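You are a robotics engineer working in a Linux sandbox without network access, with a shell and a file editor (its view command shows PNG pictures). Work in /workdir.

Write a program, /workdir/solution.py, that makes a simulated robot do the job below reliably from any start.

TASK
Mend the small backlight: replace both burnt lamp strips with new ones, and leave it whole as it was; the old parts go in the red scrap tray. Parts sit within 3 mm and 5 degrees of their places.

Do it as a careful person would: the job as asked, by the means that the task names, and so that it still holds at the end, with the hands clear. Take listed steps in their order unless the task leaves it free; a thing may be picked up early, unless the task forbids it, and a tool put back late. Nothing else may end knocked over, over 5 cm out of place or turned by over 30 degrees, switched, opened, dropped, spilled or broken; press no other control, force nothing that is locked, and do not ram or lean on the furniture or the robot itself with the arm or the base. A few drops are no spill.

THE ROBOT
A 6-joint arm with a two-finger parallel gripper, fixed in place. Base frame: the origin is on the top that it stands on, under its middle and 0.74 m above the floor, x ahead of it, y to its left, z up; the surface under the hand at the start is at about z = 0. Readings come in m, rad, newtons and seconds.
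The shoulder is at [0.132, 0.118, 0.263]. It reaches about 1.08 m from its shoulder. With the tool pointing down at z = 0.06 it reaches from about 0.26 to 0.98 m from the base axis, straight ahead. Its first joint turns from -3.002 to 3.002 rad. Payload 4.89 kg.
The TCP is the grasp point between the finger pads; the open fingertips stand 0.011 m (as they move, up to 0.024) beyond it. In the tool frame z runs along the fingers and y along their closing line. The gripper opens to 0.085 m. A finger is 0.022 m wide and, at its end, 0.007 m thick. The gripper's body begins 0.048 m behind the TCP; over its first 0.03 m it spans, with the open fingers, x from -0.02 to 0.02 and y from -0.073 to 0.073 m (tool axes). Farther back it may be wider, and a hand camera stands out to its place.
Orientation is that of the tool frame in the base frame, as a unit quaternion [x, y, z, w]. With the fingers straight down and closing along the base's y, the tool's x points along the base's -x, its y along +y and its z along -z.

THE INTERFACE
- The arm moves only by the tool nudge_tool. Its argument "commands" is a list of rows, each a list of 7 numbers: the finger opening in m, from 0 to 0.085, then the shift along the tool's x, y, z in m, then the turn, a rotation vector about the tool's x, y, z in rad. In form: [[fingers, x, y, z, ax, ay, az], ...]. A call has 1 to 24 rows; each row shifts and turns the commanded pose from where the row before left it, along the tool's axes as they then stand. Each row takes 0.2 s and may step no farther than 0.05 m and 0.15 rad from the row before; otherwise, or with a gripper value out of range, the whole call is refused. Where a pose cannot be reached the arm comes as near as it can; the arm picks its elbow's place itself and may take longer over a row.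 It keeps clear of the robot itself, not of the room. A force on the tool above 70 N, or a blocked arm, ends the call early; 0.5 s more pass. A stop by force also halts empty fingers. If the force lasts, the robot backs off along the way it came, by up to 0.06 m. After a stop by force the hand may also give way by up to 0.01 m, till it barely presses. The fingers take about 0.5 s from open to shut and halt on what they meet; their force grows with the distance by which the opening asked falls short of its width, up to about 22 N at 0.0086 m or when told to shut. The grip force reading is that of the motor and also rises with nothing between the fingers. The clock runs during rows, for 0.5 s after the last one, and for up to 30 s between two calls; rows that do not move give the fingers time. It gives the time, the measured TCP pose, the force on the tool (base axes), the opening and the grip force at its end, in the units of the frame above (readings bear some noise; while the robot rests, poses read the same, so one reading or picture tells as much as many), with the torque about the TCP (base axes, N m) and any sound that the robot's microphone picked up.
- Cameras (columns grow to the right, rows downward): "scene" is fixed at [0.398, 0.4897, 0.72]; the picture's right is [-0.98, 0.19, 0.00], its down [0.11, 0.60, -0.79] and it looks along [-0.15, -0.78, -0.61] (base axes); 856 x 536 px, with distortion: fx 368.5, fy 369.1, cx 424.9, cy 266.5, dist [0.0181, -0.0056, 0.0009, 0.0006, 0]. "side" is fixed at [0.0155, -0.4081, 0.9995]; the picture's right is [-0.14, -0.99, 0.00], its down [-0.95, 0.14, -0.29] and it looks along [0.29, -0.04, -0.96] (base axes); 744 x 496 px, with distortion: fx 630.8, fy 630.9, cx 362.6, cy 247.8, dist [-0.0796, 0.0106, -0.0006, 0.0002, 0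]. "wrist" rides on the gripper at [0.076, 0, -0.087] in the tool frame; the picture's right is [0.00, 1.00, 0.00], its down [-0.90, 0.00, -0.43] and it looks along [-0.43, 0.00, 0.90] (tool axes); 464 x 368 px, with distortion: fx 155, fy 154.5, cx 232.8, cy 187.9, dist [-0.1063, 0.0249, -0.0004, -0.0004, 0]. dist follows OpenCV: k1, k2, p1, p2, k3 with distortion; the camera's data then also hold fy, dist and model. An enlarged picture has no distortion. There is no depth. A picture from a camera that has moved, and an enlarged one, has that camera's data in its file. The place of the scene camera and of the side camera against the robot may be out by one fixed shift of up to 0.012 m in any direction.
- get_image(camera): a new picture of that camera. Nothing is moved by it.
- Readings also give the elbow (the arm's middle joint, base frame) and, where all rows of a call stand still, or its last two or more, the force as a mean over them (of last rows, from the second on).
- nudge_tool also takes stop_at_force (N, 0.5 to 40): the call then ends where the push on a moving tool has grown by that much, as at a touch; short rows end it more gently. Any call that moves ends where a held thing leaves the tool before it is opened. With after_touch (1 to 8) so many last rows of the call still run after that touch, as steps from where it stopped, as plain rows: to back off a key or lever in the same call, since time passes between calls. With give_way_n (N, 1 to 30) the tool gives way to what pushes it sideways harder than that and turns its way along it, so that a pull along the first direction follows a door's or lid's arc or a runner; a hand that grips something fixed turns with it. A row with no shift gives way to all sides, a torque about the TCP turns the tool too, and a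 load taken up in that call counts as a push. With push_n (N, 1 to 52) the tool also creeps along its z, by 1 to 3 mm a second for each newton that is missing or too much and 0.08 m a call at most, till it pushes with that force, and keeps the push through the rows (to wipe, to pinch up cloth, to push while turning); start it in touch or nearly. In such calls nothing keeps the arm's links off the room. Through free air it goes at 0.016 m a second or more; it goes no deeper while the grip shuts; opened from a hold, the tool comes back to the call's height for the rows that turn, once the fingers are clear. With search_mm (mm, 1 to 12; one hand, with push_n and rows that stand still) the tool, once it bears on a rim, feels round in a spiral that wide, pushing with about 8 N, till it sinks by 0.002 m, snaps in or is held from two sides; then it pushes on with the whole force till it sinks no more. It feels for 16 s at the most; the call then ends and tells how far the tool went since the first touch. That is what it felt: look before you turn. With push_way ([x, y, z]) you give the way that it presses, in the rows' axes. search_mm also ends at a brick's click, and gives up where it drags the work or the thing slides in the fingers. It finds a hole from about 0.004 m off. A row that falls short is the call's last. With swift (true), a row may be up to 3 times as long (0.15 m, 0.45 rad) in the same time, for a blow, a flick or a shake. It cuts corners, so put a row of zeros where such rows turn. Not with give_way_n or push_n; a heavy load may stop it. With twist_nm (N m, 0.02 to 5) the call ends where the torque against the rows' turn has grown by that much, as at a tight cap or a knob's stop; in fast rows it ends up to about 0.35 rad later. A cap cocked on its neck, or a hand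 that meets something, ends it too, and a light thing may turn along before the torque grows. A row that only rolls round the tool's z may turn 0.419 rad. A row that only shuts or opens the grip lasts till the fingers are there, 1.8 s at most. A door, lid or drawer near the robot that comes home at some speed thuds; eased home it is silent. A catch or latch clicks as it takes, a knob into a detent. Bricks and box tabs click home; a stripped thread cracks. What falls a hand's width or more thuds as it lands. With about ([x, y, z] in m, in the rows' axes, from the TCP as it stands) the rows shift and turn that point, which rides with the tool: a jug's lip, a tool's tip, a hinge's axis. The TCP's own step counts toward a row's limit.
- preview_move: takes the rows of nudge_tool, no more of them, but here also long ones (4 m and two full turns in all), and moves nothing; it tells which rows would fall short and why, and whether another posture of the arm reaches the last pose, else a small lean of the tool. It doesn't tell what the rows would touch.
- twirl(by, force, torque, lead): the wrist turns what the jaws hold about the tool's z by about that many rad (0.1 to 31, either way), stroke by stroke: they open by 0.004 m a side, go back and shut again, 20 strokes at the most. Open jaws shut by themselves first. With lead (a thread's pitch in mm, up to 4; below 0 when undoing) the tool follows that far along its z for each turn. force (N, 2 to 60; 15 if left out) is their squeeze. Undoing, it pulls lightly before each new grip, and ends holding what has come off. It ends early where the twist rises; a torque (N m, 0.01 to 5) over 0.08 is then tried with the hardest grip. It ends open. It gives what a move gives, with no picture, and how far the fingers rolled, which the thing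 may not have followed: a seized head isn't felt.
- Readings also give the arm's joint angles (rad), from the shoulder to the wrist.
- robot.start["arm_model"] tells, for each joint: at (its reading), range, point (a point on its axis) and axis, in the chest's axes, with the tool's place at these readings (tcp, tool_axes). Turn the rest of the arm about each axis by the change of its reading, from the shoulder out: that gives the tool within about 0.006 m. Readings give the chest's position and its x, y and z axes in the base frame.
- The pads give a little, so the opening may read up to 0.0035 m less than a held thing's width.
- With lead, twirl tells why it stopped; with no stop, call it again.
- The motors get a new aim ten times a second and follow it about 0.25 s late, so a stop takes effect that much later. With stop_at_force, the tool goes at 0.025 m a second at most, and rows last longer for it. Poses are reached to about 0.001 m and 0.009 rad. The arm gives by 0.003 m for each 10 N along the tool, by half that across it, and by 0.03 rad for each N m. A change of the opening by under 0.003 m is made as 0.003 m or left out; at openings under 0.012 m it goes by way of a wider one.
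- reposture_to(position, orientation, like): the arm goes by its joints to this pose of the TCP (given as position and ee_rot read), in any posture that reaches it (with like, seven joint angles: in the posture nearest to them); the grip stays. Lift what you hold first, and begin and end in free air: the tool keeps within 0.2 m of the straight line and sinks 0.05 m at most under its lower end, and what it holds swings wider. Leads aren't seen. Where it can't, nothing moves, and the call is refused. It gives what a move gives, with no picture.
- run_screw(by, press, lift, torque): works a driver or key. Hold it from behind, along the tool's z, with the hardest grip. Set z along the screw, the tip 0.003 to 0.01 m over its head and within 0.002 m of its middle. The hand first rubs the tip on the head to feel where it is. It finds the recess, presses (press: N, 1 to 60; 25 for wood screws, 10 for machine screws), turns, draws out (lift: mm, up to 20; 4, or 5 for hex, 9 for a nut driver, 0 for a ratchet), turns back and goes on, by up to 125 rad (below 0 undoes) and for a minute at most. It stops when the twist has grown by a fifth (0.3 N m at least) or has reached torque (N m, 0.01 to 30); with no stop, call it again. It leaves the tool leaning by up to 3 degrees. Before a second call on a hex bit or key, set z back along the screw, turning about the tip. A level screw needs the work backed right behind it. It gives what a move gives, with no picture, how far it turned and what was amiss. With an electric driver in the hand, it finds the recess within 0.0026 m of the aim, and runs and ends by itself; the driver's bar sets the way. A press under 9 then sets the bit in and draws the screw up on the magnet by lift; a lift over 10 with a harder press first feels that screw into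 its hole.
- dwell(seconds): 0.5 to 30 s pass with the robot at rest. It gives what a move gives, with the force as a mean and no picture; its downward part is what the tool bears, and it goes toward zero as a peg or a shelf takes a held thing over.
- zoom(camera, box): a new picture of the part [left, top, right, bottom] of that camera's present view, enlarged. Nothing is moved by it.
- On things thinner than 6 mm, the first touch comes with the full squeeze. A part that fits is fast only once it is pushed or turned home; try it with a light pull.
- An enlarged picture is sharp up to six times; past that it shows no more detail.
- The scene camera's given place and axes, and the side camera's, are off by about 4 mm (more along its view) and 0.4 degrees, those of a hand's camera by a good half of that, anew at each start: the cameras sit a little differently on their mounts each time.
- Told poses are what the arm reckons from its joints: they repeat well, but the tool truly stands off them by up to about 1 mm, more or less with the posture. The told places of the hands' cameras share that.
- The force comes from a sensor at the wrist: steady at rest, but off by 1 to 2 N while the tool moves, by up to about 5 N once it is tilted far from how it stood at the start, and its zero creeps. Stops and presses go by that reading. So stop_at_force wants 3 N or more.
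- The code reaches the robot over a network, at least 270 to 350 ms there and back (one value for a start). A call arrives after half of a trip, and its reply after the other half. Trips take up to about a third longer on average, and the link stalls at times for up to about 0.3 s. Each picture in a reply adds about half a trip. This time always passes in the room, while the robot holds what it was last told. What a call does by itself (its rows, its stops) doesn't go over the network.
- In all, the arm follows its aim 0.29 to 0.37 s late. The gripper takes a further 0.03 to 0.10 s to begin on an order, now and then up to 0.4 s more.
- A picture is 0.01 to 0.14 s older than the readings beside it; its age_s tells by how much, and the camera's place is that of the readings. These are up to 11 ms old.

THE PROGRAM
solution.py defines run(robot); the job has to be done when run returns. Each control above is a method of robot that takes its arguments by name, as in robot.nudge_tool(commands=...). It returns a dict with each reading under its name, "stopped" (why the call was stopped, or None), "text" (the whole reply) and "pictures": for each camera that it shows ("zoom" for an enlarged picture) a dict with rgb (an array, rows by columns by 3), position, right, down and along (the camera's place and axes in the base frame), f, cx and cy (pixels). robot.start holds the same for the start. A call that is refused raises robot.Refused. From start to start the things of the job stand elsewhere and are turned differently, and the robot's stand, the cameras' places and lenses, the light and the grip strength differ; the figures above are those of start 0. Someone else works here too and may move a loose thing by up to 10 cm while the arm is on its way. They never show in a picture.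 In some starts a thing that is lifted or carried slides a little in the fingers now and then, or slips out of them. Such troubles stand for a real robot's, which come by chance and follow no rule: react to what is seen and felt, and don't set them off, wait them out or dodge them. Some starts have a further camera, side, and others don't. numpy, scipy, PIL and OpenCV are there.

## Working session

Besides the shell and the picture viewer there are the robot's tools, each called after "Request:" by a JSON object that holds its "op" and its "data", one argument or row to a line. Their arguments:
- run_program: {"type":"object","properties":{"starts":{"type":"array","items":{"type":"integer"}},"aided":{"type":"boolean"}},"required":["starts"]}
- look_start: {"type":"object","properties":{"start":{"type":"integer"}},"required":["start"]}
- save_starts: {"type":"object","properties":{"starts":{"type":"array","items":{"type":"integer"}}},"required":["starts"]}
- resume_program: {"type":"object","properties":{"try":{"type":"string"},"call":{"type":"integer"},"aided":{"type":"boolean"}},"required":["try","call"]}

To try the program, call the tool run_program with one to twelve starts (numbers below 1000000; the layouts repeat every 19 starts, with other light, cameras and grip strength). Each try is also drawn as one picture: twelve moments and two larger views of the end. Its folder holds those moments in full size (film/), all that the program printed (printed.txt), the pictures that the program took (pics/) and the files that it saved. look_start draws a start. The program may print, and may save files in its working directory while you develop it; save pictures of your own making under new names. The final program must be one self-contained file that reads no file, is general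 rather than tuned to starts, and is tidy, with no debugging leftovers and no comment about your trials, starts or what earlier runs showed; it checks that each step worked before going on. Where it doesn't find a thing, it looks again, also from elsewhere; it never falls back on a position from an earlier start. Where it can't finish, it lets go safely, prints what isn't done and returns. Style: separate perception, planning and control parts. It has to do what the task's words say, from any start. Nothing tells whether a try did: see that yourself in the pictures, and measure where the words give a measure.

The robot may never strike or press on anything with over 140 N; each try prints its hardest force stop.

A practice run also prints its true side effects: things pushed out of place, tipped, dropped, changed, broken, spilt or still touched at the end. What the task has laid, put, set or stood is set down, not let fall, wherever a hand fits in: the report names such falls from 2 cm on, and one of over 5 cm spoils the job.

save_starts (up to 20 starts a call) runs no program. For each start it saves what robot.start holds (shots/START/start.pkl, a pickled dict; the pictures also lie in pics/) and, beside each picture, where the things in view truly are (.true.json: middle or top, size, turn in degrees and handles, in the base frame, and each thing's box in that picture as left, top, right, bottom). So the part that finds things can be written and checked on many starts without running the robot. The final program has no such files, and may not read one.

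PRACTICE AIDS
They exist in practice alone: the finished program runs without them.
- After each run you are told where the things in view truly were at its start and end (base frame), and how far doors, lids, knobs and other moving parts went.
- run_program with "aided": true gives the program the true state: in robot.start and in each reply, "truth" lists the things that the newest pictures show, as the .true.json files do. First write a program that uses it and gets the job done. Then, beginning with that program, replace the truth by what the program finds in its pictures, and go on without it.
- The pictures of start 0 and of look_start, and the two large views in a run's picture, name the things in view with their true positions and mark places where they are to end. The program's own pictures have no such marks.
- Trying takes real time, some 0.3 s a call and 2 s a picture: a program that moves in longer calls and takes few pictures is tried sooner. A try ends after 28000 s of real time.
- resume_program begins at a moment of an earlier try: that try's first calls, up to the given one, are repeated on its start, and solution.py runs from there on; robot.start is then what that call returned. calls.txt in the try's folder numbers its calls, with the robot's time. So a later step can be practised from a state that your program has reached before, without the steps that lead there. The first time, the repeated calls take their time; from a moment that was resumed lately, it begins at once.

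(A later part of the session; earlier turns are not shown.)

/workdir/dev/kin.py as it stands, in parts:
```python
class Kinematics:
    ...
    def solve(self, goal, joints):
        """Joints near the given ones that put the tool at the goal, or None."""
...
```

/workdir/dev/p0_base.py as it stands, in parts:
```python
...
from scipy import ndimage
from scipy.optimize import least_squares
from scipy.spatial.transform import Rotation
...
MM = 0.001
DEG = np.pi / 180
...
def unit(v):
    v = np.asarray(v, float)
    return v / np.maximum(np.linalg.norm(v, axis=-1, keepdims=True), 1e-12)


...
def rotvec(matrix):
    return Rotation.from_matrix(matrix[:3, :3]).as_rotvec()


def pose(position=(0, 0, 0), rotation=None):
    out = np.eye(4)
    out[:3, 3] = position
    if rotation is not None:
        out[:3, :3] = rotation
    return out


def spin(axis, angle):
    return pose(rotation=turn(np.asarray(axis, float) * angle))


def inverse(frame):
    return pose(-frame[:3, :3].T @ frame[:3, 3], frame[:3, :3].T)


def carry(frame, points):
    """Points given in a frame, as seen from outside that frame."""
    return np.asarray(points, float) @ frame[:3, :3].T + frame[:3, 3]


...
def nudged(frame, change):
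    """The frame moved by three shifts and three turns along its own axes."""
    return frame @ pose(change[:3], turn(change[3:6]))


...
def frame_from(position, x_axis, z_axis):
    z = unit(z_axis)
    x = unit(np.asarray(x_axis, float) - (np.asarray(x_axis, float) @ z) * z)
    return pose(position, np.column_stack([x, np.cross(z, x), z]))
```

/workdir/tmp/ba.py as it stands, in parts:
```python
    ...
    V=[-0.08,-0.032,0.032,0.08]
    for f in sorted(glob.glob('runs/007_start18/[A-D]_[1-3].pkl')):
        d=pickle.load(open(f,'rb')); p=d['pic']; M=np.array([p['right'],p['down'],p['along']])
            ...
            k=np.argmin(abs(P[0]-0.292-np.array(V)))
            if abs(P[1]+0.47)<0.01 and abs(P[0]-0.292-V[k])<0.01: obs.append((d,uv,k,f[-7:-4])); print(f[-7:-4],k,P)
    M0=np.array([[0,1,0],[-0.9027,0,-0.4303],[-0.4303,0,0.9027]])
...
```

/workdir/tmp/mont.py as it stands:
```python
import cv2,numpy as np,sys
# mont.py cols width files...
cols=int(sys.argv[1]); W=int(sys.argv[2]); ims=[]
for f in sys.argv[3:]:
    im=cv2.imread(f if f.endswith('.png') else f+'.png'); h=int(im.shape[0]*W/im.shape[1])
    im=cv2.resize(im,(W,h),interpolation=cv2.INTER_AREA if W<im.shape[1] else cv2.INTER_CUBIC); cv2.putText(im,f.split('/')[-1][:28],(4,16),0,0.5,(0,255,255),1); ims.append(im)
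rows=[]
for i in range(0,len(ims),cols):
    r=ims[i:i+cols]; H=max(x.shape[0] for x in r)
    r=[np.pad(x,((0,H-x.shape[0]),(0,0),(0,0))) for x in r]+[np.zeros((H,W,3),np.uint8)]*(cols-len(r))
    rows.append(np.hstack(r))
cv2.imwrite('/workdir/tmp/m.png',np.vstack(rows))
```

```bash
cd /workdir/runs/008_start18; grep -E "^(pull|stand|tray|table)" log.txt | cut -c1-260; python3 ../../tmp/mont.py 4 464 peg0 pegs stand held_1 L_0 L_1 L_2 L_3 M_0 M_1 L_4 G_2 H_0 I_2 J_0 f0.03
```

```text
pull     t=66.9 p=[ 0.2361 -0.3701  0.0611] err=[ 0.1 -0.1  0.6] F=[0.0, 0.3, -0.3] w=0.013 gf=28.8 stop=None {'mean force': [0.05, 0.07, -0.08], 'heard': 'pop'}
stand    t=84.4 p=[ 0.3302 -0.421   0.0482] err=[ 0.2 -1.  18.2] F=[0.2, -0.3, 0.5] w=0.013 gf=29.0 stop=stopped in row 2: the force on the tool changed by as much as was asked; the commanded pose now lies on the row's line, as far along as the tool got {'stop
pull     t=96.1 p=[ 0.2918 -0.3697  0.0504] err=[-0.2  0.3 -0.1] F=[3.1, -0.3, 1.1] w=0.018 gf=28.9 stop=None {'mean force': [2.27, 0.06, 0.8]}
pull     t=97.6 p=[ 0.2918 -0.3695  0.0518] err=[-0.2  0.5 -0.7] F=[0.2, 0.1, -0.4] w=0.018 gf=28.8 stop=None {'mean force': [0.63, -0.02, -0.32]}
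pull     t=99.2 p=[ 0.2919 -0.3694  0.0541] err=[-0.1  0.6 -0.4] F=[0.5, -0.1, -0.7] w=0.018 gf=28.8 stop=None {'mean force': [0.24, 0.12, -0.38]}
pull     t=100.7 p=[ 0.2919 -0.3697  0.0556] err=[-0.1  0.3 -0.9] F=[0.3, 0.3, -0.7] w=0.018 gf=28.6 stop=None {'mean force': [0.29, 0.26, -0.31]}
pull     t=102.3 p=[ 0.292  -0.3697  0.0578] err=[ 0.   0.3 -0.7] F=[0.1, 0.1, -0.4] w=0.018 gf=28.3 stop=None {'mean force': [0.23, 0.19, -0.39]}
pull     t=103.8 p=[ 0.292  -0.3695  0.0595] err=[ 0.   0.5 -1. ] F=[0.2, -0.2, -0.5] w=0.018 gf=29.0 stop=None {'mean force': [0.09, -0.01, -0.31]}
tray     t=112.7 p=[ 0.2922 -0.8244  0.0451] err=[ 0.2  0.6 10.1] F=[0.1, -0.2, 0.9] w=0.018 gf=28.6 stop=stopped in row 4: the force on the tool changed by as much as was asked; the commanded pose now lies on the row's line, as far along as the tool got {'sto
table    t=136.8 p=[ 0.4005 -0.05    0.0237] err=[ 0.5  0.  13.7] F=[0.1, -0.1, 0.6] w=0.0 gf=21.5 stop=stopped in row 4: the force on the tool changed by as much as was asked; the commanded pose now lies on the row's line, as far along as the tool got {'stopp
table    t=144.8 p=[ 0.4006 -0.0503  0.0239] err=[ 0.1 -0.3 20.2] F=[0.1, 0.3, 2.6] w=0.0202 gf=0.1 stop=stopped in row 4: the force on the tool changed by as much as was asked; the commanded pose now lies on the row's line, as far along as the tool got {'stop
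table    t=152.3 p=[ 0.4003 -0.0498  0.0234] err=[-0.3  0.5 19.5] F=[0.3, 0.3, 0.7] w=0.0299 gf=0.1 stop=stopped in row 4: the force on the tool changed by as much as was asked; the commanded pose now lies on the row's line, as far along as the tool got {'stop
table    t=159.9 p=[ 0.4003 -0.0501  0.0205] err=[ 0.  -0.3 17.1] F=[-0.1, 1.5, 1.9] w=0.05 gf=0.1 stop=stopped in row 4: the force on the tool changed by as much as was asked; the commanded pose now lies on the row's line, as far along as the tool got {'stopp
table    t=168.1 p=[ 0.4007 -0.0499  0.0106] err=[ 0.4  0.2 10.1] F=[0.8, 0.5, 2.1] w=0.0853 gf=0.5 stop=stopped in row 4: the force on the tool changed by as much as was asked; the commanded pose now lies on the row's line, as far along as the tool got {'stop[ WARN:0@0.070] global loadsave.cpp:275 findDecoder imread_('I_2.png'): can't open/read file: check file path/integrity
Traceback (most recent call last):
  File "/workdir/runs/008_start18/../../tmp/mont.py", line 5, in <module>
    im=cv2.imread(f if f.endswith('.png') else f+'.png'); h=int(im.shape[0]*W/im.shape[1])
                                                                ^^^^^^^^
AttributeError: 'NoneType' object has no attribute 'shape'
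```

View /workdir/tmp/m.png

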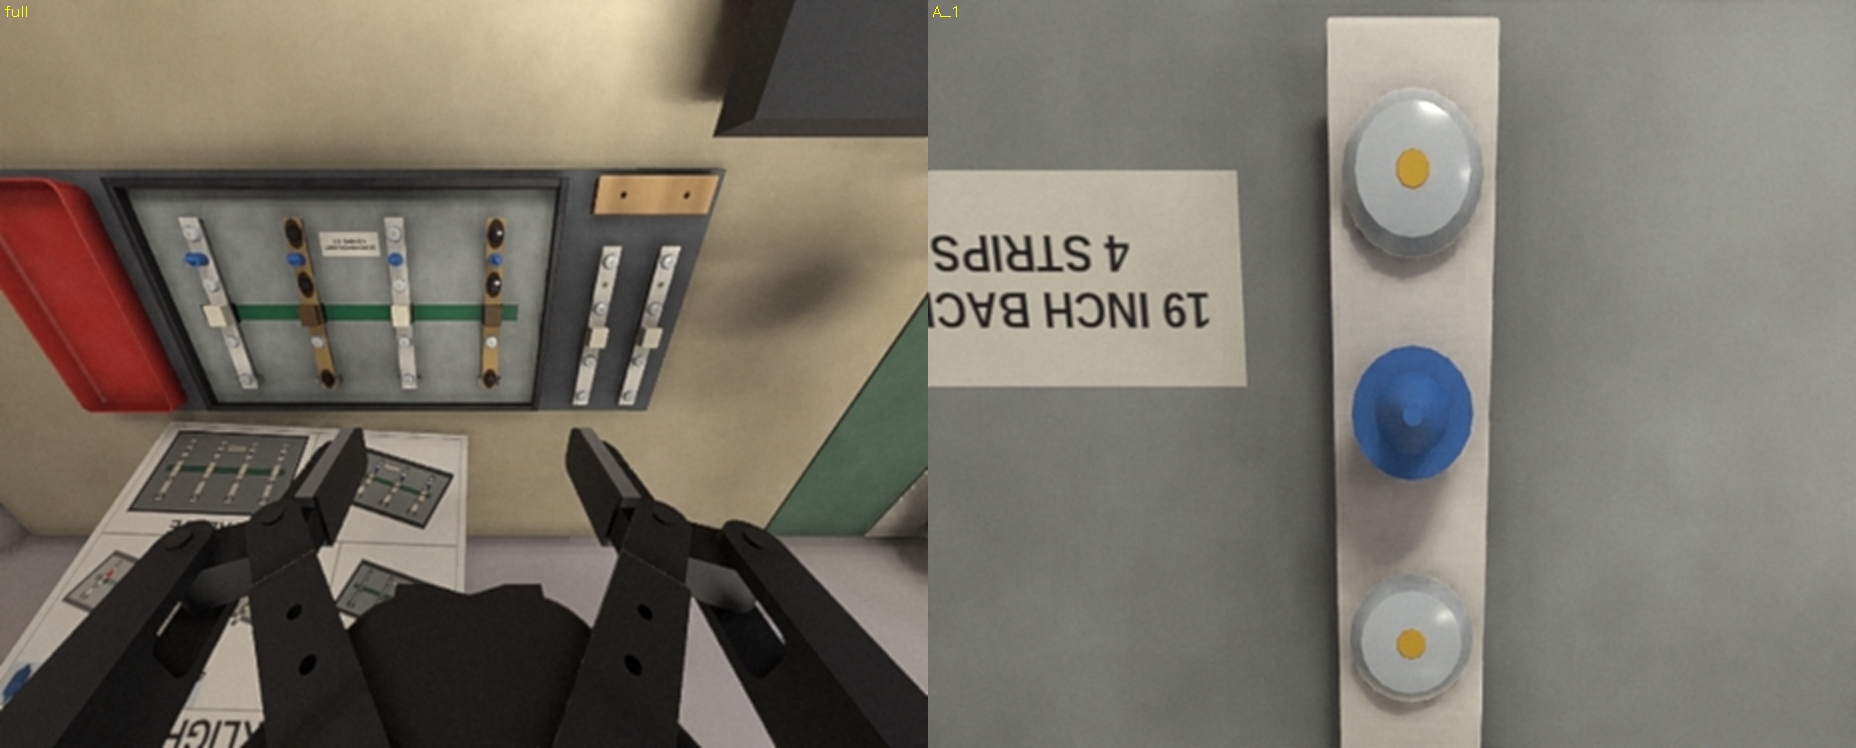

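```bash
cd /workdir/runs/008_start18; grep -E "^(stand)" log.txt | cut -c250-700; python3 ../../tmp/mont.py 4 400 peg0 pegs stand held_1 L_0 L_1 L_2 L_3 M_0 M_1 L_4 G_2 H_0 H_2 J_0 f0.03
```

```text
 got {'stopped in row 2': "the force on the tool changed by as much as was asked; the commanded pose now lies on the row's line, as far along as the tool got"}
```

View /workdir/tmp/m.png

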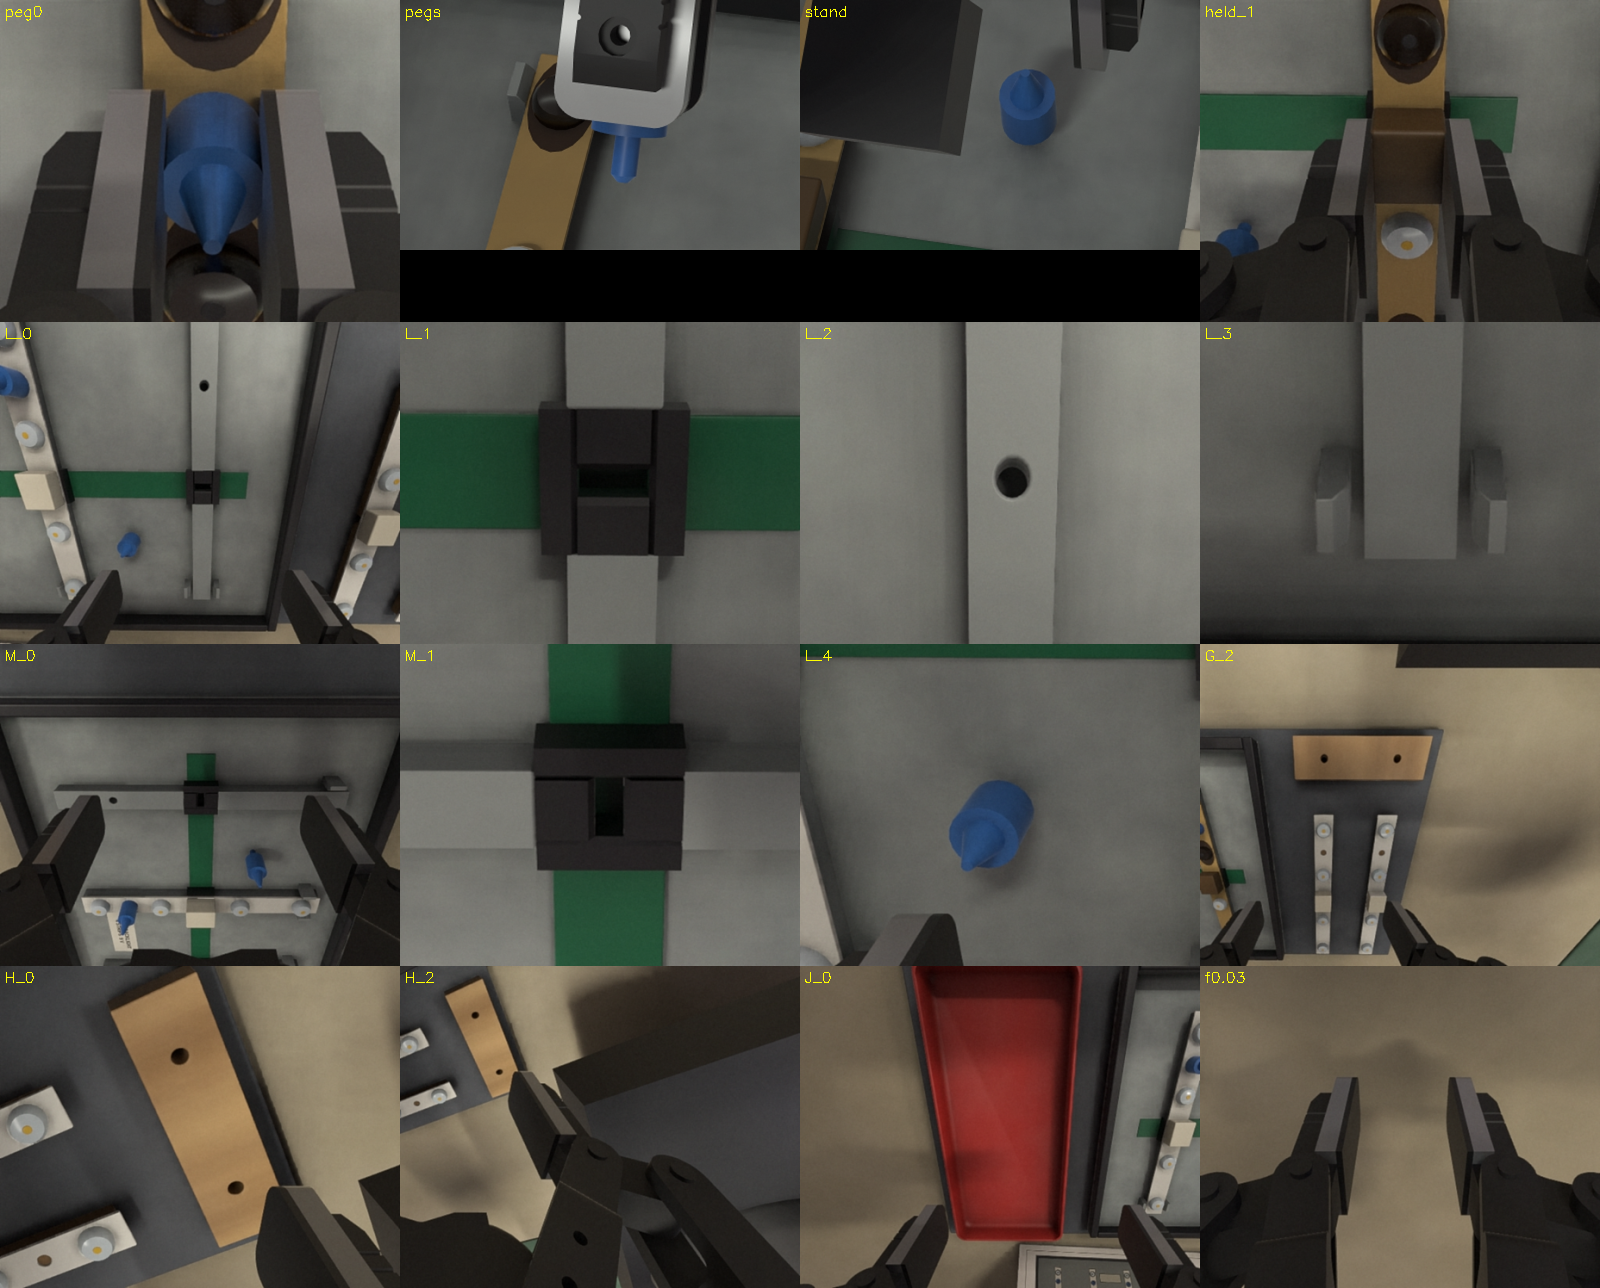

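```bash
cd /workdir; grep -B3 -A1 "t=96.1" runs/008_start18/log.txt | cut -c1-220; sed -i 's#007_start18/\[A-D\]#008_start18/[A-F]#; s/; print(f\[-7:-4\],k,P)//' tmp/ba.py; python3 tmp/ba.py
cat > tmp/tri.py <<'EOF'
import pickle,numpy as np,cv2
from scipy.spatial.transform import Rotation as Rot
np.set_printoptions(precision=4,suppress=True,linewidth=200)
M0=np.array([[0,1,0],[-0.9027,0,-0.4303],[-0.4303,0,0.9027]])
def load(f,x=None):
    d=pickle.load(open(f+'.pkl','rb')); p=d['pic']; M=np.array([p['right'],p['down'],p['along']]); R=M.T@M0; C=p['position']
    if x is not None: C=C+R@x[:3]; M=Rot.from_rotvec(x[3:6]).as_matrix()@M
    return dict(C=C,M=M,f=p['f'],c=np.array([p['cx'],p['cy']]),rgb=p['rgb'],d=d,R=R)
def ray(v,uv): r=v['M'].T@np.r_[(np.array(uv)-v['c'])/v['f'],1]; return r/np.linalg.norm(r)
def onz(v,uv,z): r=ray(v,uv); return v['C']+r*(z-v['C'][2])/r[2]
def tri(*obs):
    A=0;b=0
    for v,uv in obs: r=ray(v,uv); P=np.eye(3)-np.outer(r,r); A=A+P; b=b+P@v['C']
    return np.linalg.solve(A,b)
EOF
```

```text
         t=90.0 p=[ 0.2921 -0.3689  0.0799] err=[ 0.1  1.1 -0.1] F=[0.5, -0.2, 0.0] w=0.0349 gf=0.0 stop=None {}
         t=91.7 p=[ 0.2921 -0.3693  0.0481] err=[ 0.1  0.7 -0.4] F=[0.1, -0.1, 0.5] w=0.0349 gf=0.1 stop=None {'mean force': [0.08, -0.02, 0.41]}
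         t=93.5 p=[ 0.2921 -0.3692  0.0482] err=[ 0.1  0.8 -0.3] F=[0.0, 0.0, 0.4] w=0.018 gf=28.6 stop=None {'mean force': [0.09, 0.17, 0.7], 'heard': 'pop'}
pull     t=96.1 p=[ 0.2918 -0.3697  0.0504] err=[-0.2  0.3 -0.1] F=[3.1, -0.3, 1.1] w=0.018 gf=28.9 stop=None {'mean force': [2.27, 0.06, 0.8]}
pull     t=97.6 p=[ 0.2918 -0.3695  0.0518] err=[-0.2  0.5 -0.7] F=[0.2, 0.1, -0.4] w=0.018 gf=28.8 stop=None {'mean force': [0.63, -0.02, -0.32]}
told rms mm 0.11323824157640065 [-0.0019 -0.0009 -0.0014 -0.0012  0.0009  0.0004] -0.23478187921127414
[[-1.976  -0.1452  1.019 ]
 [-0.0308 -0.0004  0.0328]
 [ 0.0311 -0.0004  0.0329]
 [ 0.0791 -0.0004  0.0327]]
tcp rms mm 0.09097901744277948 [-0.0019 -0.0008 -0.0005 -0.0008  0.0011  0.0005] -0.02779172292913748
[[ 2.0491  1.121  -5.4901]
 [-0.0315  0.0003  0.0314]
 [ 0.0305  0.0003  0.0314]
 [ 0.0786  0.0003  0.0313]]
twice rms mm 0.16611978718053777 [-0.0018 -0.0007  0.0005 -0.0003  0.0014  0.0007] 0.1934914184071137
[[-0.3311  0.2736 -5.7633]
 [-0.0323  0.0011  0.0299]
 [ 0.03    0.0011  0.0299]
 [ 0.0782  0.0011  0.0299]]
```

```bash
cd /workdir; cat > dev/solid.py <<'EOF'

class Solid:
    """A convex body: its bounding planes and points spread along its edges."""

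    def __init__(self, corners, colour=None, spacing=3 * MM):
        self.corners, self.colour = np.asarray(corners, float), colour
        hull = ConvexHull(self.corners)
        self.planes = np.unique(hull.equations.round(6), axis=0)
        edges = []
        for face, neighbours in enumerate(hull.neighbors if colour else []):
            for skip, other in enumerate(neighbours):
                normals = hull.equations[[face, other], :3]
                if other < face or normals[0] @ normals[1] > 0.9999:
                    continue
                a, b = self.corners[np.delete(hull.simplices[face], skip)]
                length = np.linalg.norm(b - a)
                count = int(np.ceil(length / spacing)) if length > 0.35 * MM else 0
                edges += [np.r_[a + (i + 0.5) / count * (b - a), unit(b - a), normals.ravel(), length / count]
                          for i in range(count)]
        self.edges = np.array(edges).reshape(-1, 13)

    def crossing(self, origin, ends):
        """How far along each line from origin to end it enters the body; inf for a miss."""
        outside = self.planes[:, :3] @ origin + self.planes[:, 3]
        rate = (ends - origin) @ self.planes[:, :3].T
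        at = -outside / np.where(np.abs(rate) < 1e-12, 1e-12, rate)
        enter = np.where(rate < 0, at, -np.inf).max(axis=1)
        leave = np.where(rate >= 0, at, np.inf).min(axis=1)
        return np.where((enter < leave) & (leave > 0), enter, np.inf)

    def clearance(self, points):
        """A lower bound on each point's distance from the body; below zero inside."""
        return (points @ self.planes[:, :3].T + self.planes[:, 3]).max(axis=-1)


def box(xs, ys, zs, colour=None, bevel=0.0, spacing=4 * MM):
    """A cuboid between the given bounds in mm, its edges bevelled if asked."""
    corners = np.array(list(itertools.product(xs, ys, zs)), float)
    inward = np.sign(corners.mean(axis=0) - corners) * bevel
    return Solid(np.vstack([corners + inward * keep for keep in 1 - np.eye(3)]) * MM, colour, spacing=spacing)


def lathed(x, rings, colour=None, sides=16):
    """A round body about an upright axis at x; rings are (radius, height), all in mm."""
    angles = np.arange(sides) * 2 * np.pi / sides
    stretch = np.sqrt(2 * np.pi / sides / np.sin(2 * np.pi / sides))
    return Solid(np.array([[x + r * stretch * np.cos(a), r * stretch * np.sin(a), z]
                           for r, z in rings for a in angles]) * MM, colour, spacing=2 * MM)

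EOF
cat > dev/see.py <<'EOF'

COLOURS = {
    "white": lambda r, g, b: np.minimum(np.minimum(r, g), b),
    "dark": lambda r, g, b: -np.minimum(np.minimum(r, g), b),
    "black": lambda r, g, b: -r,
    "yellow": lambda r, g, b: (r + g) / 2 - b,
    "tan": lambda r, g, b: r - b,
    "blue": lambda r, g, b: b - (3 * r + g) / 4,
    "red": lambda r, g, b: r - (g + b) / 2,
    "green": lambda r, g, b: g - (3 * r + b) / 4,
}


class View:
    """One picture and the camera that took it."""

    def __init__(self, picture, tool=None, blinds=()):
        self.rgb = np.asarray(picture["rgb"])
        axes = np.column_stack([picture["right"], picture["down"], picture["along"]])
        self.frame = pose(picture["position"], Rotation.from_matrix(axes).as_matrix())
        self.focal = np.array([picture["f"], picture.get("fy", picture["f"])])
        self.centre = np.array([picture["cx"], picture["cy"]])
        self.lens = np.asarray(picture.get("dist", np.zeros(5)))
        self.size = np.array(self.rgb.shape[1::-1])
        self.tool, self.blinds = tool, blinds
        self.maps = {}

    def project(self, points):
        """Pixels of points in the base frame; far outside for those out of sight."""
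        local = carry(inverse(self.frame), points)
        flat = local[..., :2] / np.maximum(local[..., 2:], 1e-3)
        square = np.minimum((flat ** 2).sum(axis=-1, keepdims=True), 4.0)
        return flat * (1 + self.lens[0] * square + self.lens[1] * square ** 2) * self.focal + self.centre

    def rays(self, pixels):
        flat = (np.asarray(pixels, float) - self.centre) / self.focal
        return unit(np.concatenate([flat, np.ones_like(flat[..., :1])], axis=-1) @ self.frame[:3, :3].T)

    def on_level(self, pixels, height):
        rays, eye = self.rays(pixels), self.frame[:3, 3]
        return eye + rays * (height - eye[2]) / np.minimum(rays[..., 2:], -1e-3)

    def sees(self, points, border=3):
        """Which points lie in the picture and are not hidden by the hand."""
        pixels = self.project(points)
        seen = np.all((pixels > border) & (pixels < self.size - 1 - border), axis=-1)
        if self.blinds:
            to_tool = inverse(self.tool)
            eye, ends = carry(to_tool, self.frame[:3, 3]), carry(to_tool, points).reshape(-1, 3)
            for blind in self.blinds:
                seen &= (blind.crossing(eye, ends) > 1).reshape(seen.shape)
        return seen

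    def map(self, colour):
        """How strongly each pixel has a colour, on a scale that the light's strength leaves alone."""
        if colour not in self.maps:
            levels = np.log(cv2.GaussianBlur(self.rgb.astype(np.float32), (0, 0), 0.7) + 30)
            self.maps[colour] = COLOURS[colour](*np.moveaxis(levels, -1, 0))
        return self.maps[colour]

    def sample(self, colour, points):
        pixels = self.project(points)
        return ndimage.map_coordinates(self.map(colour), [pixels[..., 1], pixels[..., 0]], order=1, mode="nearest")


class Shape:
    """A thing's looks, as convex bodies that each have a colour."""

    def __init__(self, solids):
        self.solids = solids
        self.edges = np.vstack([s.edges for s in solids])
        self.owner = np.concatenate([np.full(len(s.edges), i) for i, s in enumerate(solids)])
        self.colours = np.array([str(s.colour) for s in solids])
        self.corners = np.vstack([s.corners for s in solids])

    def outline(self, eye):
        """Points of the visible outlines, with outward normals, lengths and owners."""
        points, tangents, first, second = (self.edges[:, i:i + 3] for i in range(0, 12, 3))
        rays = unit(points - eye)
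        rim = (np.einsum("ij,ij->i", first, rays) < 0) != (np.einsum("ij,ij->i", second, rays) < 0)
        points, owner = points[rim], self.owner[rim]
        normals = np.cross(tangents[rim], rays[rim])
        lengths = self.edges[rim, 12] * np.linalg.norm(normals, axis=1)
        normals = unit(normals) * np.sign(np.einsum("ij,ij->i", normals, (first + second)[rim]))[:, None]
        beside = points + 0.4 * MM * normals
        depth = np.array([s.crossing(eye, beside) for s in self.solids])
        depth[owner, np.arange(len(owner))] = np.inf
        nearest, behind = depth.min(axis=0), self.colours[depth.argmin(axis=0)]
        hidden = (nearest - 1) * np.linalg.norm(points - eye, axis=1) < -1.2 * MM
        keep = ~hidden & (np.isinf(nearest) | (behind != self.colours[owner]))
        return points[keep], normals[keep], lengths[keep], owner[keep]


@dataclass
class Edges:
    """Where a picture shows a shape's outline, against where it was expected."""
    points: np.ndarray
    normals: np.ndarray
    lengths: np.ndarray
    owner: np.ndarray
    offsets: np.ndarray
    strength: np.ndarray
    pixel: np.ndarray

    def weights(self, reach):
        noise = np.hypot(0.5 * self.pixel, 0.1 * MM)
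        return (np.clip(self.strength / 0.08 - 0.4, 0, 1) * self.lengths / (4 * MM) / noise ** 2
                / (1 + (self.offsets / np.maximum(0.3 * reach, noise)) ** 2) ** 2)

    def matched(self):
        return (self.strength > 0.04) & (np.abs(self.offsets) < np.maximum(1.0 * self.pixel, 0.45 * MM))


def find_edges(shape, frame, view, reach):
    """Search across the expected outline for the step in colour that belongs to it."""
    eye = carry(inverse(frame), view.frame[:3, 3])
    points, normals, lengths, owner = shape.outline(eye)
    seen = view.sees(carry(frame, points))
    points, normals, lengths, owner = points[seen], normals[seen], lengths[seen], owner[seen]
    pixel = carry(inverse(view.frame) @ frame, points)[:, 2] / view.focal[0]
    stride = np.maximum(0.6 * pixel, reach / 12)
    steps = np.arange(-14, 15)
    lines = carry(frame, points[:, None] + (stride[:, None] * steps)[..., None] * normals[:, None])
    values = np.zeros(lines.shape[:2])
    for colour in set(shape.colours[owner]):
        chosen = shape.colours[owner] == colour
        values[chosen] = view.sample(colour, lines[chosen])
    drop = (values[:, :-4] + values[:, 1:-3] - values[:, 3:-1] - values[:, 4:]) / 2
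    spread = np.maximum(0.6 * reach, 1.5 * pixel) / stride
    peak = np.zeros(drop.shape, bool)
    peak[:, 1:-1] = (drop[:, 1:-1] >= drop[:, :-2]) & (drop[:, 1:-1] > drop[:, 2:])
    merit = np.where(peak, np.sqrt(np.maximum(drop, 0)), 0) * np.exp(-0.5 * (steps[2:-2] / spread[:, None]) ** 2)
    rows, best = np.arange(len(points)), np.clip(merit.argmax(axis=1), 1, drop.shape[1] - 2)
    before, top, after = (drop[rows, best + i] for i in (-1, 0, 1))
    fraction = np.clip(0.5 * (after - before) / np.maximum(2 * top - before - after, 1e-6), -0.5, 0.5)
    return Edges(points, normals, lengths, owner, (steps[2:-2][best] + fraction) * stride,
                 np.where(merit[rows, best] > 0.005, top, 0), pixel)


def levers(points, normals):
    """How a small shift and turn of a frame moves its points along their normals."""
    return np.hstack([normals, np.cross(points, normals)])


def departure(reference, frame):
    change = inverse(reference) @ frame
    return np.r_[change[:3, 3], cv2.Rodrigues(change[:3, :3])[0].ravel()]


def fit_shape(shape, guess, views, doubt, reaches=(4, 3, 2, 1.5, 1, 0.7, 0.7)):
    """The pose near a guess at which a shape's outline meets the pictures' edges.

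    doubt gives how far the guess may be out, as three shifts and three turns in
    its own axes; reaches are the search widths of the rounds, in mm.
    """
    frame, prior = guess, np.diag(1 / np.square(doubt))
    for reach in np.array(reaches) * MM:
        normal, right = prior.copy(), -prior @ departure(guess, frame)
        for view in views:
            edges = find_edges(shape, frame, view, reach)
            rows = levers(edges.points, edges.normals)
            weighted = rows.T * edges.weights(reach)
            normal += weighted @ rows
            right += weighted @ edges.offsets
        frame = nudged(frame, np.linalg.solve(normal, right))
    return frame

EOF
sed -i 's/^from scipy.optimize import least_squares/from scipy.spatial import ConvexHull/' dev/p0_base.py
cat > tmp/meas.py <<'EOF'
import sys,pickle,glob,time
exec(''.join(open(f'/workdir/dev/{n}.py').read() for n in ['p0_base','solid','see']))
from scipy.optimize import least_squares
np.set_printoptions(precision=2,suppress=True,linewidth=200)
TOLD=pose([0.076,0,-0.0872],Rotation.from_matrix(np.array([[0,1,0],[-0.9027,0,-0.4303],[-0.4303,0,0.9027]]).T).as_matrix())
def hand(w):
    h=w/MM/2; tip=24-13*(w/0.085)**2.5
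    return [box((-12,12),(s*(h-.5),s*(h+9)),(-20,tip+1)) for s in(1,-1)]+[box((-19,19),(s*(h+4),s*75),(-60,tip-10)) for s in(1,-1)]+[box((-30,30),(-75,75),(-120,-40))]
def load(f,m=np.zeros(6)):
    d=pickle.load(open(f if f.endswith('pkl') else f+'.pkl','rb')); v=View(d['pic'])
    v.tool=pose(d['mp'],v.frame[:3,:3]@TOLD[:3,:3].T); v.frame=nudged(v.tool,m)@TOLD; v.blinds=hand(d['w']); v.name=f; return v
def strip(p):
    L,W,T,cl,cw,ch,bl,bw,bd,d1,d2,lr,lt,lh,dr,hx,hr=p
    s=[box((-L,L),(-W,W),(-T,0),'white'),box((-cl,cl),(-cw,cw),(0,ch),'white',bevel=0.6),box((-bl,bl),(-bw,bw),(-bd,-T),'yellow',bevel=0.5,spacing=2*MM)]
    for x in(-d2,-d1,d1,d2): s+=[lathed(x,[(lr,0),(lr,lh*.5),(lt,lh)],'white',12),lathed(x,[(dr,lh),(dr,lh+.2)],'yellow',8)]
    return Shape(s+[lathed(hx,[(hr,-T-.05),(hr,.05)],'dark',12)])
P0=np.array([93,9,1.6,12,9,12,1.8,5,8,31,79,7,5.5,5,1.6,56,2.9])
def draw(shape,frame,v,reach=1e-3,scale=1,im=None):
    if im is None: im=cv2.resize(v.rgb[:,:,::-1].copy(),None,fx=scale,fy=scale,interpolation=cv2.INTER_CUBIC)
    e=find_edges(shape,frame,v,reach); ok=e.matched()
    for p,o in zip(v.project(carry(frame,e.points)),ok):
        cv2.circle(im,tuple(((p+.5)*scale*16-8).astype(int)),14,(0,255,0) if o else (0,0,255),-1,cv2.LINE_AA,4)
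    return im
if __name__=='__main__':
    m8=np.zeros(6); 
    sets=[([f for f in sorted(glob.glob('runs/008_start18/[A-F]_*.pkl'))],frame_from([0.292,-0.47,0.0235],-X,Z),0),
          (sorted(glob.glob('runs/005_start6/[op]?.pkl')),pose([0.395,-0.277,0.017])@spin(Z,(-107-90)*DEG)@spin(X,-90*DEG)@pose([0,0,-0.002]),1),
          (sorted(glob.glob('runs/005_start1/[op][012].pkl')),pose([0.292,-0.125,0.012])@spin(Z,(194)*DEG)@spin(X,180*DEG),2)]
    S=strip(P0); poses=[s[1] for s in sets]; mounts=[np.zeros(6) for s in sets]; P=P0.copy()
    V=[[load(f) for f in s[0]] for s in sets]
    poses[1]=max([poses[1],poses[1]@spin(X,np.pi)],key=lambda T:sum(find_edges(S,fit_shape(S,T,[v],[.01]*3+[.2]*3),v,.001).matched().mean() for v in V[1]))
    for k in range(3):
        for reach in np.array([5,4,3,3,2,2,1.5,1,1,.7,.7,.7])*MM:
            pr=np.r_[np.ones(6)*1e2,1/np.array([.002]*3+[.004]*3)**2]; N=np.diag(pr); b=-pr*np.r_[np.zeros(6),mounts[k]]
            for v in V[k]:
                v.frame=nudged(v.tool,mounts[k])@TOLD; e=find_edges(S,poses[k],v,reach); t=inverse(v.tool)@poses[k]
                J=np.hstack([levers(e.points,e.normals),-levers(carry(t,e.points),e.normals@t[:3,:3].T)]); Wt=J.T*e.weights(reach)*0.05; N+=Wt@J; b+=Wt@e.offsets
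            x=np.linalg.solve(N,b); poses[k]=nudged(poses[k],x[:6]); mounts[k]=mounts[k]+x[6:]
        print(k,poses[k][:3,3]*1e3,rotvec(poses[k])/DEG,mounts[k]*1e3,[round(find_edges(S,poses[k],v,.0007).matched().mean(),2) for v in V[k]])
    pickle.dump((poses,mounts),open('tmp/meas.pkl','wb'))
    ims=[]
    for k,i in [(0,0),(0,4),(0,13),(1,4),(1,6),(1,7),(2,0),(2,5)]:
        v=V[k][i]; T=fit_shape(S,poses[k],[v],[.001]*3+[.005]*3); ims.append(draw(S,T,v))
    cv2.imwrite('tmp/m.png',np.vstack([np.hstack(ims[:4]),np.hstack(ims[4:])]))
EOF
time python3 tmp/meas.py
```

```text
0 [ 291.54 -469.66   25.52] [  0.01  -0.72 179.97] [-1.67 -0.9   0.01  1.21 -0.42  0.24] [np.float64(0.83), np.float64(0.96), np.float64(0.95), np.float64(0.92), np.float64(0.97), np.float64(0.83), np.float64(1.0), np.float64(0.89), np.float64(1.0), np.float64(0.93), np.float64(0.95), np.float64(1.0), np.float64(0.8), np.float64(0.85), np.float64(1.0), np.float64(0.82), np.float64(0.9), np.float64(1.0)]
1 [ 398.44 -275.5    15.98] [ 18.4  120.75 119.93] [-0.13 -1.03 -0.    0.3   0.12 -0.09] [np.float64(0.12), np.float64(0.11), np.float64(0.14), np.float64(0.1), np.float64(0.16), np.float64(0.17), np.float64(0.14), np.float64(0.11)]
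2 [ 292.13 -125.07   14.54] [  22.56 -178.36   -0.16] [-1.35  2.8   0.01 -0.55  0.    0.01] [np.float64(0.94), np.float64(0.95), np.float64(0.9), np.float64(0.98), np.float64(0.82), np.float64(0.96)]
real	0m2.352s
user	0m2.217s
sys	0m0.200s
```

View /workdir/tmp/m.png

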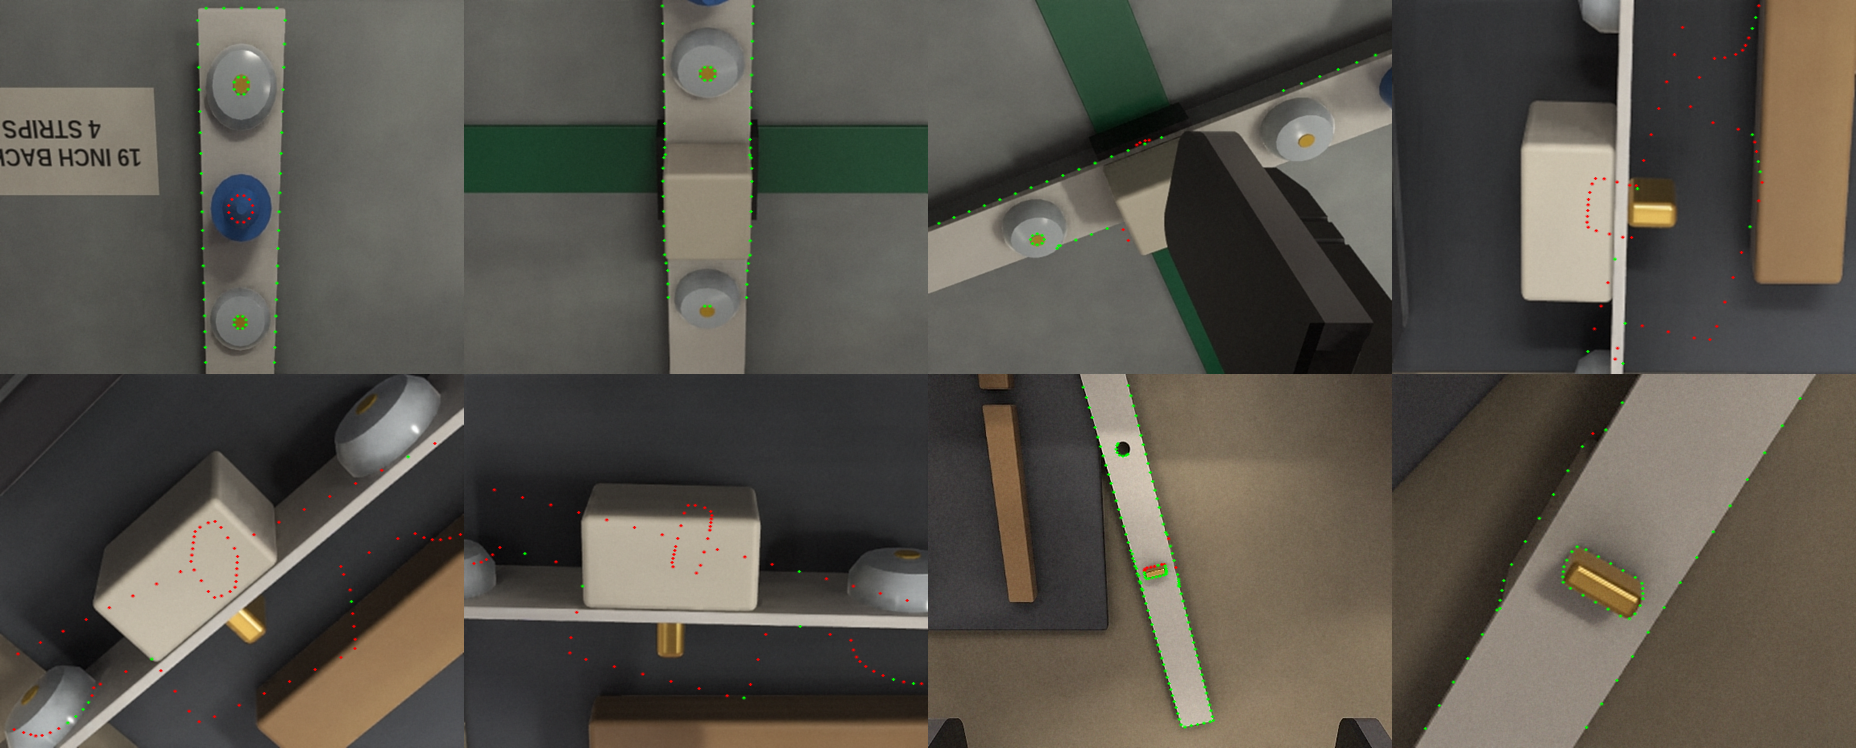

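```bash
cd /workdir; cat > tmp/meas2.py <<'EOF'
exec(open('tmp/meas.py').read().split("if __name__")[0])
poses,mounts=pickle.load(open('tmp/meas.pkl','rb'))
files=[sorted(glob.glob('runs/008_start18/[A-F]_*.pkl')),sorted(glob.glob('runs/005_start6/[op]?.pkl')),sorted(glob.glob('runs/005_start1/[op][012].pkl'))]
V=[[load(f) for f in s] for s in files]
S=strip(P0); mounts[1]=np.zeros(6)
c=[frame_from([0.395,-0.275,0.017],s*X,-Y) for s in(1,-1)]
poses[1]=max([fit_shape(S,T,V[1][:4],[.01]*3+[.2]*3,(6,5,4,3,2,2,1,1)) for T in c],key=lambda T:sum(find_edges(S,T,v,.001).matched().mean() for v in V[1]))
def joint(S,k,T,m,reaches):
    for reach in np.array(reaches)*MM:
        pr=np.r_[np.ones(6)*1e2,1/np.array([.002]*3+[.004]*3)**2]; N=np.diag(pr); b=-pr*np.r_[np.zeros(6),m]; cost=0;n=0
        for v in V[k]:
            v.frame=nudged(v.tool,m)@TOLD; e=find_edges(S,T,v,reach); t=inverse(v.tool)@T
            J=np.hstack([levers(e.points,e.normals),-levers(carry(t,e.points),e.normals@t[:3,:3].T)]); Wt=J.T*e.weights(reach)*0.05; N+=Wt@J; b+=Wt@e.offsets
        x=np.linalg.solve(N,b); T=nudged(T,x[:6]); m=m+x[6:]
    for v in V[k]: v.frame=nudged(v.tool,m)@TOLD
    return T,m
for k in range(3): poses[k],mounts[k]=joint(S,k,poses[k],mounts[k],[3,2,2,1.5,1,1,1])
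# joint Gauss-Newton on dimensions, with each picture's own small pose freedom
P=P0.copy(); names='L W T cl cw ch bl bw bd d1 d2 lr lt lh dr hx hr'.split()
for it in range(8):
    S=strip(P); Sd=[strip(P+0.02*np.eye(len(P))[i]) for i in range(len(P))]
    N=np.eye(len(P))*0.3; b=(P0-P)*0.3; N[0,0]=N[1,1]=1e7; b[0]=1e7*(93-P[0]); b[1]=1e7*(9-P[1])
    for k in range(3):
        poses[k],mounts[k]=joint(S,k,poses[k],mounts[k],[1,1])
        for v in V[k]:
            T=fit_shape(S,poses[k],[v],[.0002]*3+[.002]*3,(1,1)); e=find_edges(S,T,v,1.2e-3); w=e.weights(1.2e-3)*1e-6
            D=np.zeros((len(w),len(P)))
            for i,s2 in enumerate(Sd):
                for o in set(e.owner):
                    sel=e.owner==o; D[sel,i]=((s2.solids[o].corners@e.normals[sel].T).max(0)-(S.solids[o].corners@e.normals[sel].T).max(0))/0.02*1e3
            J=levers(e.points,e.normals)*1e3; A=(J.T*w)@J+np.diag(1/np.array([.0002]*3+[.002]*3)**2); B=(J.T*w)@D
            N+=(D.T*w)@D-B.T@np.linalg.solve(A,B); b+=(D.T*w)@(e.offsets*1e3)-B.T@np.linalg.solve(A,(J.T*w)@(e.offsets*1e3))
    P=P+np.linalg.solve(N,b)
print(dict(zip(names,P.round(2).tolist()))); print(np.sqrt(np.diag(np.linalg.inv(N))))
for k in range(3): print(poses[k][:3,3]*1e3,poses[k][:3,0]*100,poses[k][:3,2]*100,mounts[k]*1e3,np.array([find_edges(S,poses[k],v,.0007).matched().mean() for v in V[k]]))
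pickle.dump((poses,mounts),open('tmp/meas2.pkl','wb'))
ims=[draw(S,poses[k],V[k][i]) for k,i in [(1,0),(1,4),(1,6),(1,7)]]; cv2.imwrite('tmp/m.png',np.hstack(ims))
EOF
python3 tmp/meas2.py
```

```text
{'L': 93.0, 'W': 9.0, 'T': 1.68, 'cl': 11.06, 'cw': 9.08, 'ch': 11.98, 'bl': 1.68, 'bw': 4.86, 'bd': 8.12, 'd1': 31.12, 'd2': 79.23, 'lr': 7.64, 'lt': 5.23, 'lh': 5.19, 'dr': 1.62, 'hx': 56.35, 'hr': 2.8}
[0.   0.   0.03 0.02 0.02 0.03 0.03 0.05 0.07 0.03 0.06 0.06 0.08 0.04 0.02 0.13 0.09]
[ 291.5  -469.66   25.53] [-100.      0.04   -0.04] [ -0.04  -0.54 100.  ] [-1.62 -0.9  -0.01  1.23 -0.49  0.23] [0.83 0.99 1.   0.93 0.97 1.   1.   0.89 1.   0.9  0.99 1.   0.83 0.82 1.   0.82 1.   1.  ]
[ 395.17 -275.04   15.14] [99.96 -2.83  0.01] [ -2.83 -99.96  -0.93] [ 1.97  3.84 -0.01  0.84 -2.21 -0.15] [0.81 0.79 0.73 0.82 1.   1.   0.97 1.  ]
[ 292.19 -125.04   14.28] [-96.85 -24.9    0.44] [  -0.52    0.23 -100.  ] [-1.38  2.71  0.01 -1.34  0.62  0.01] [0.95 0.99 0.94 0.98 0.92 1.  ]
```

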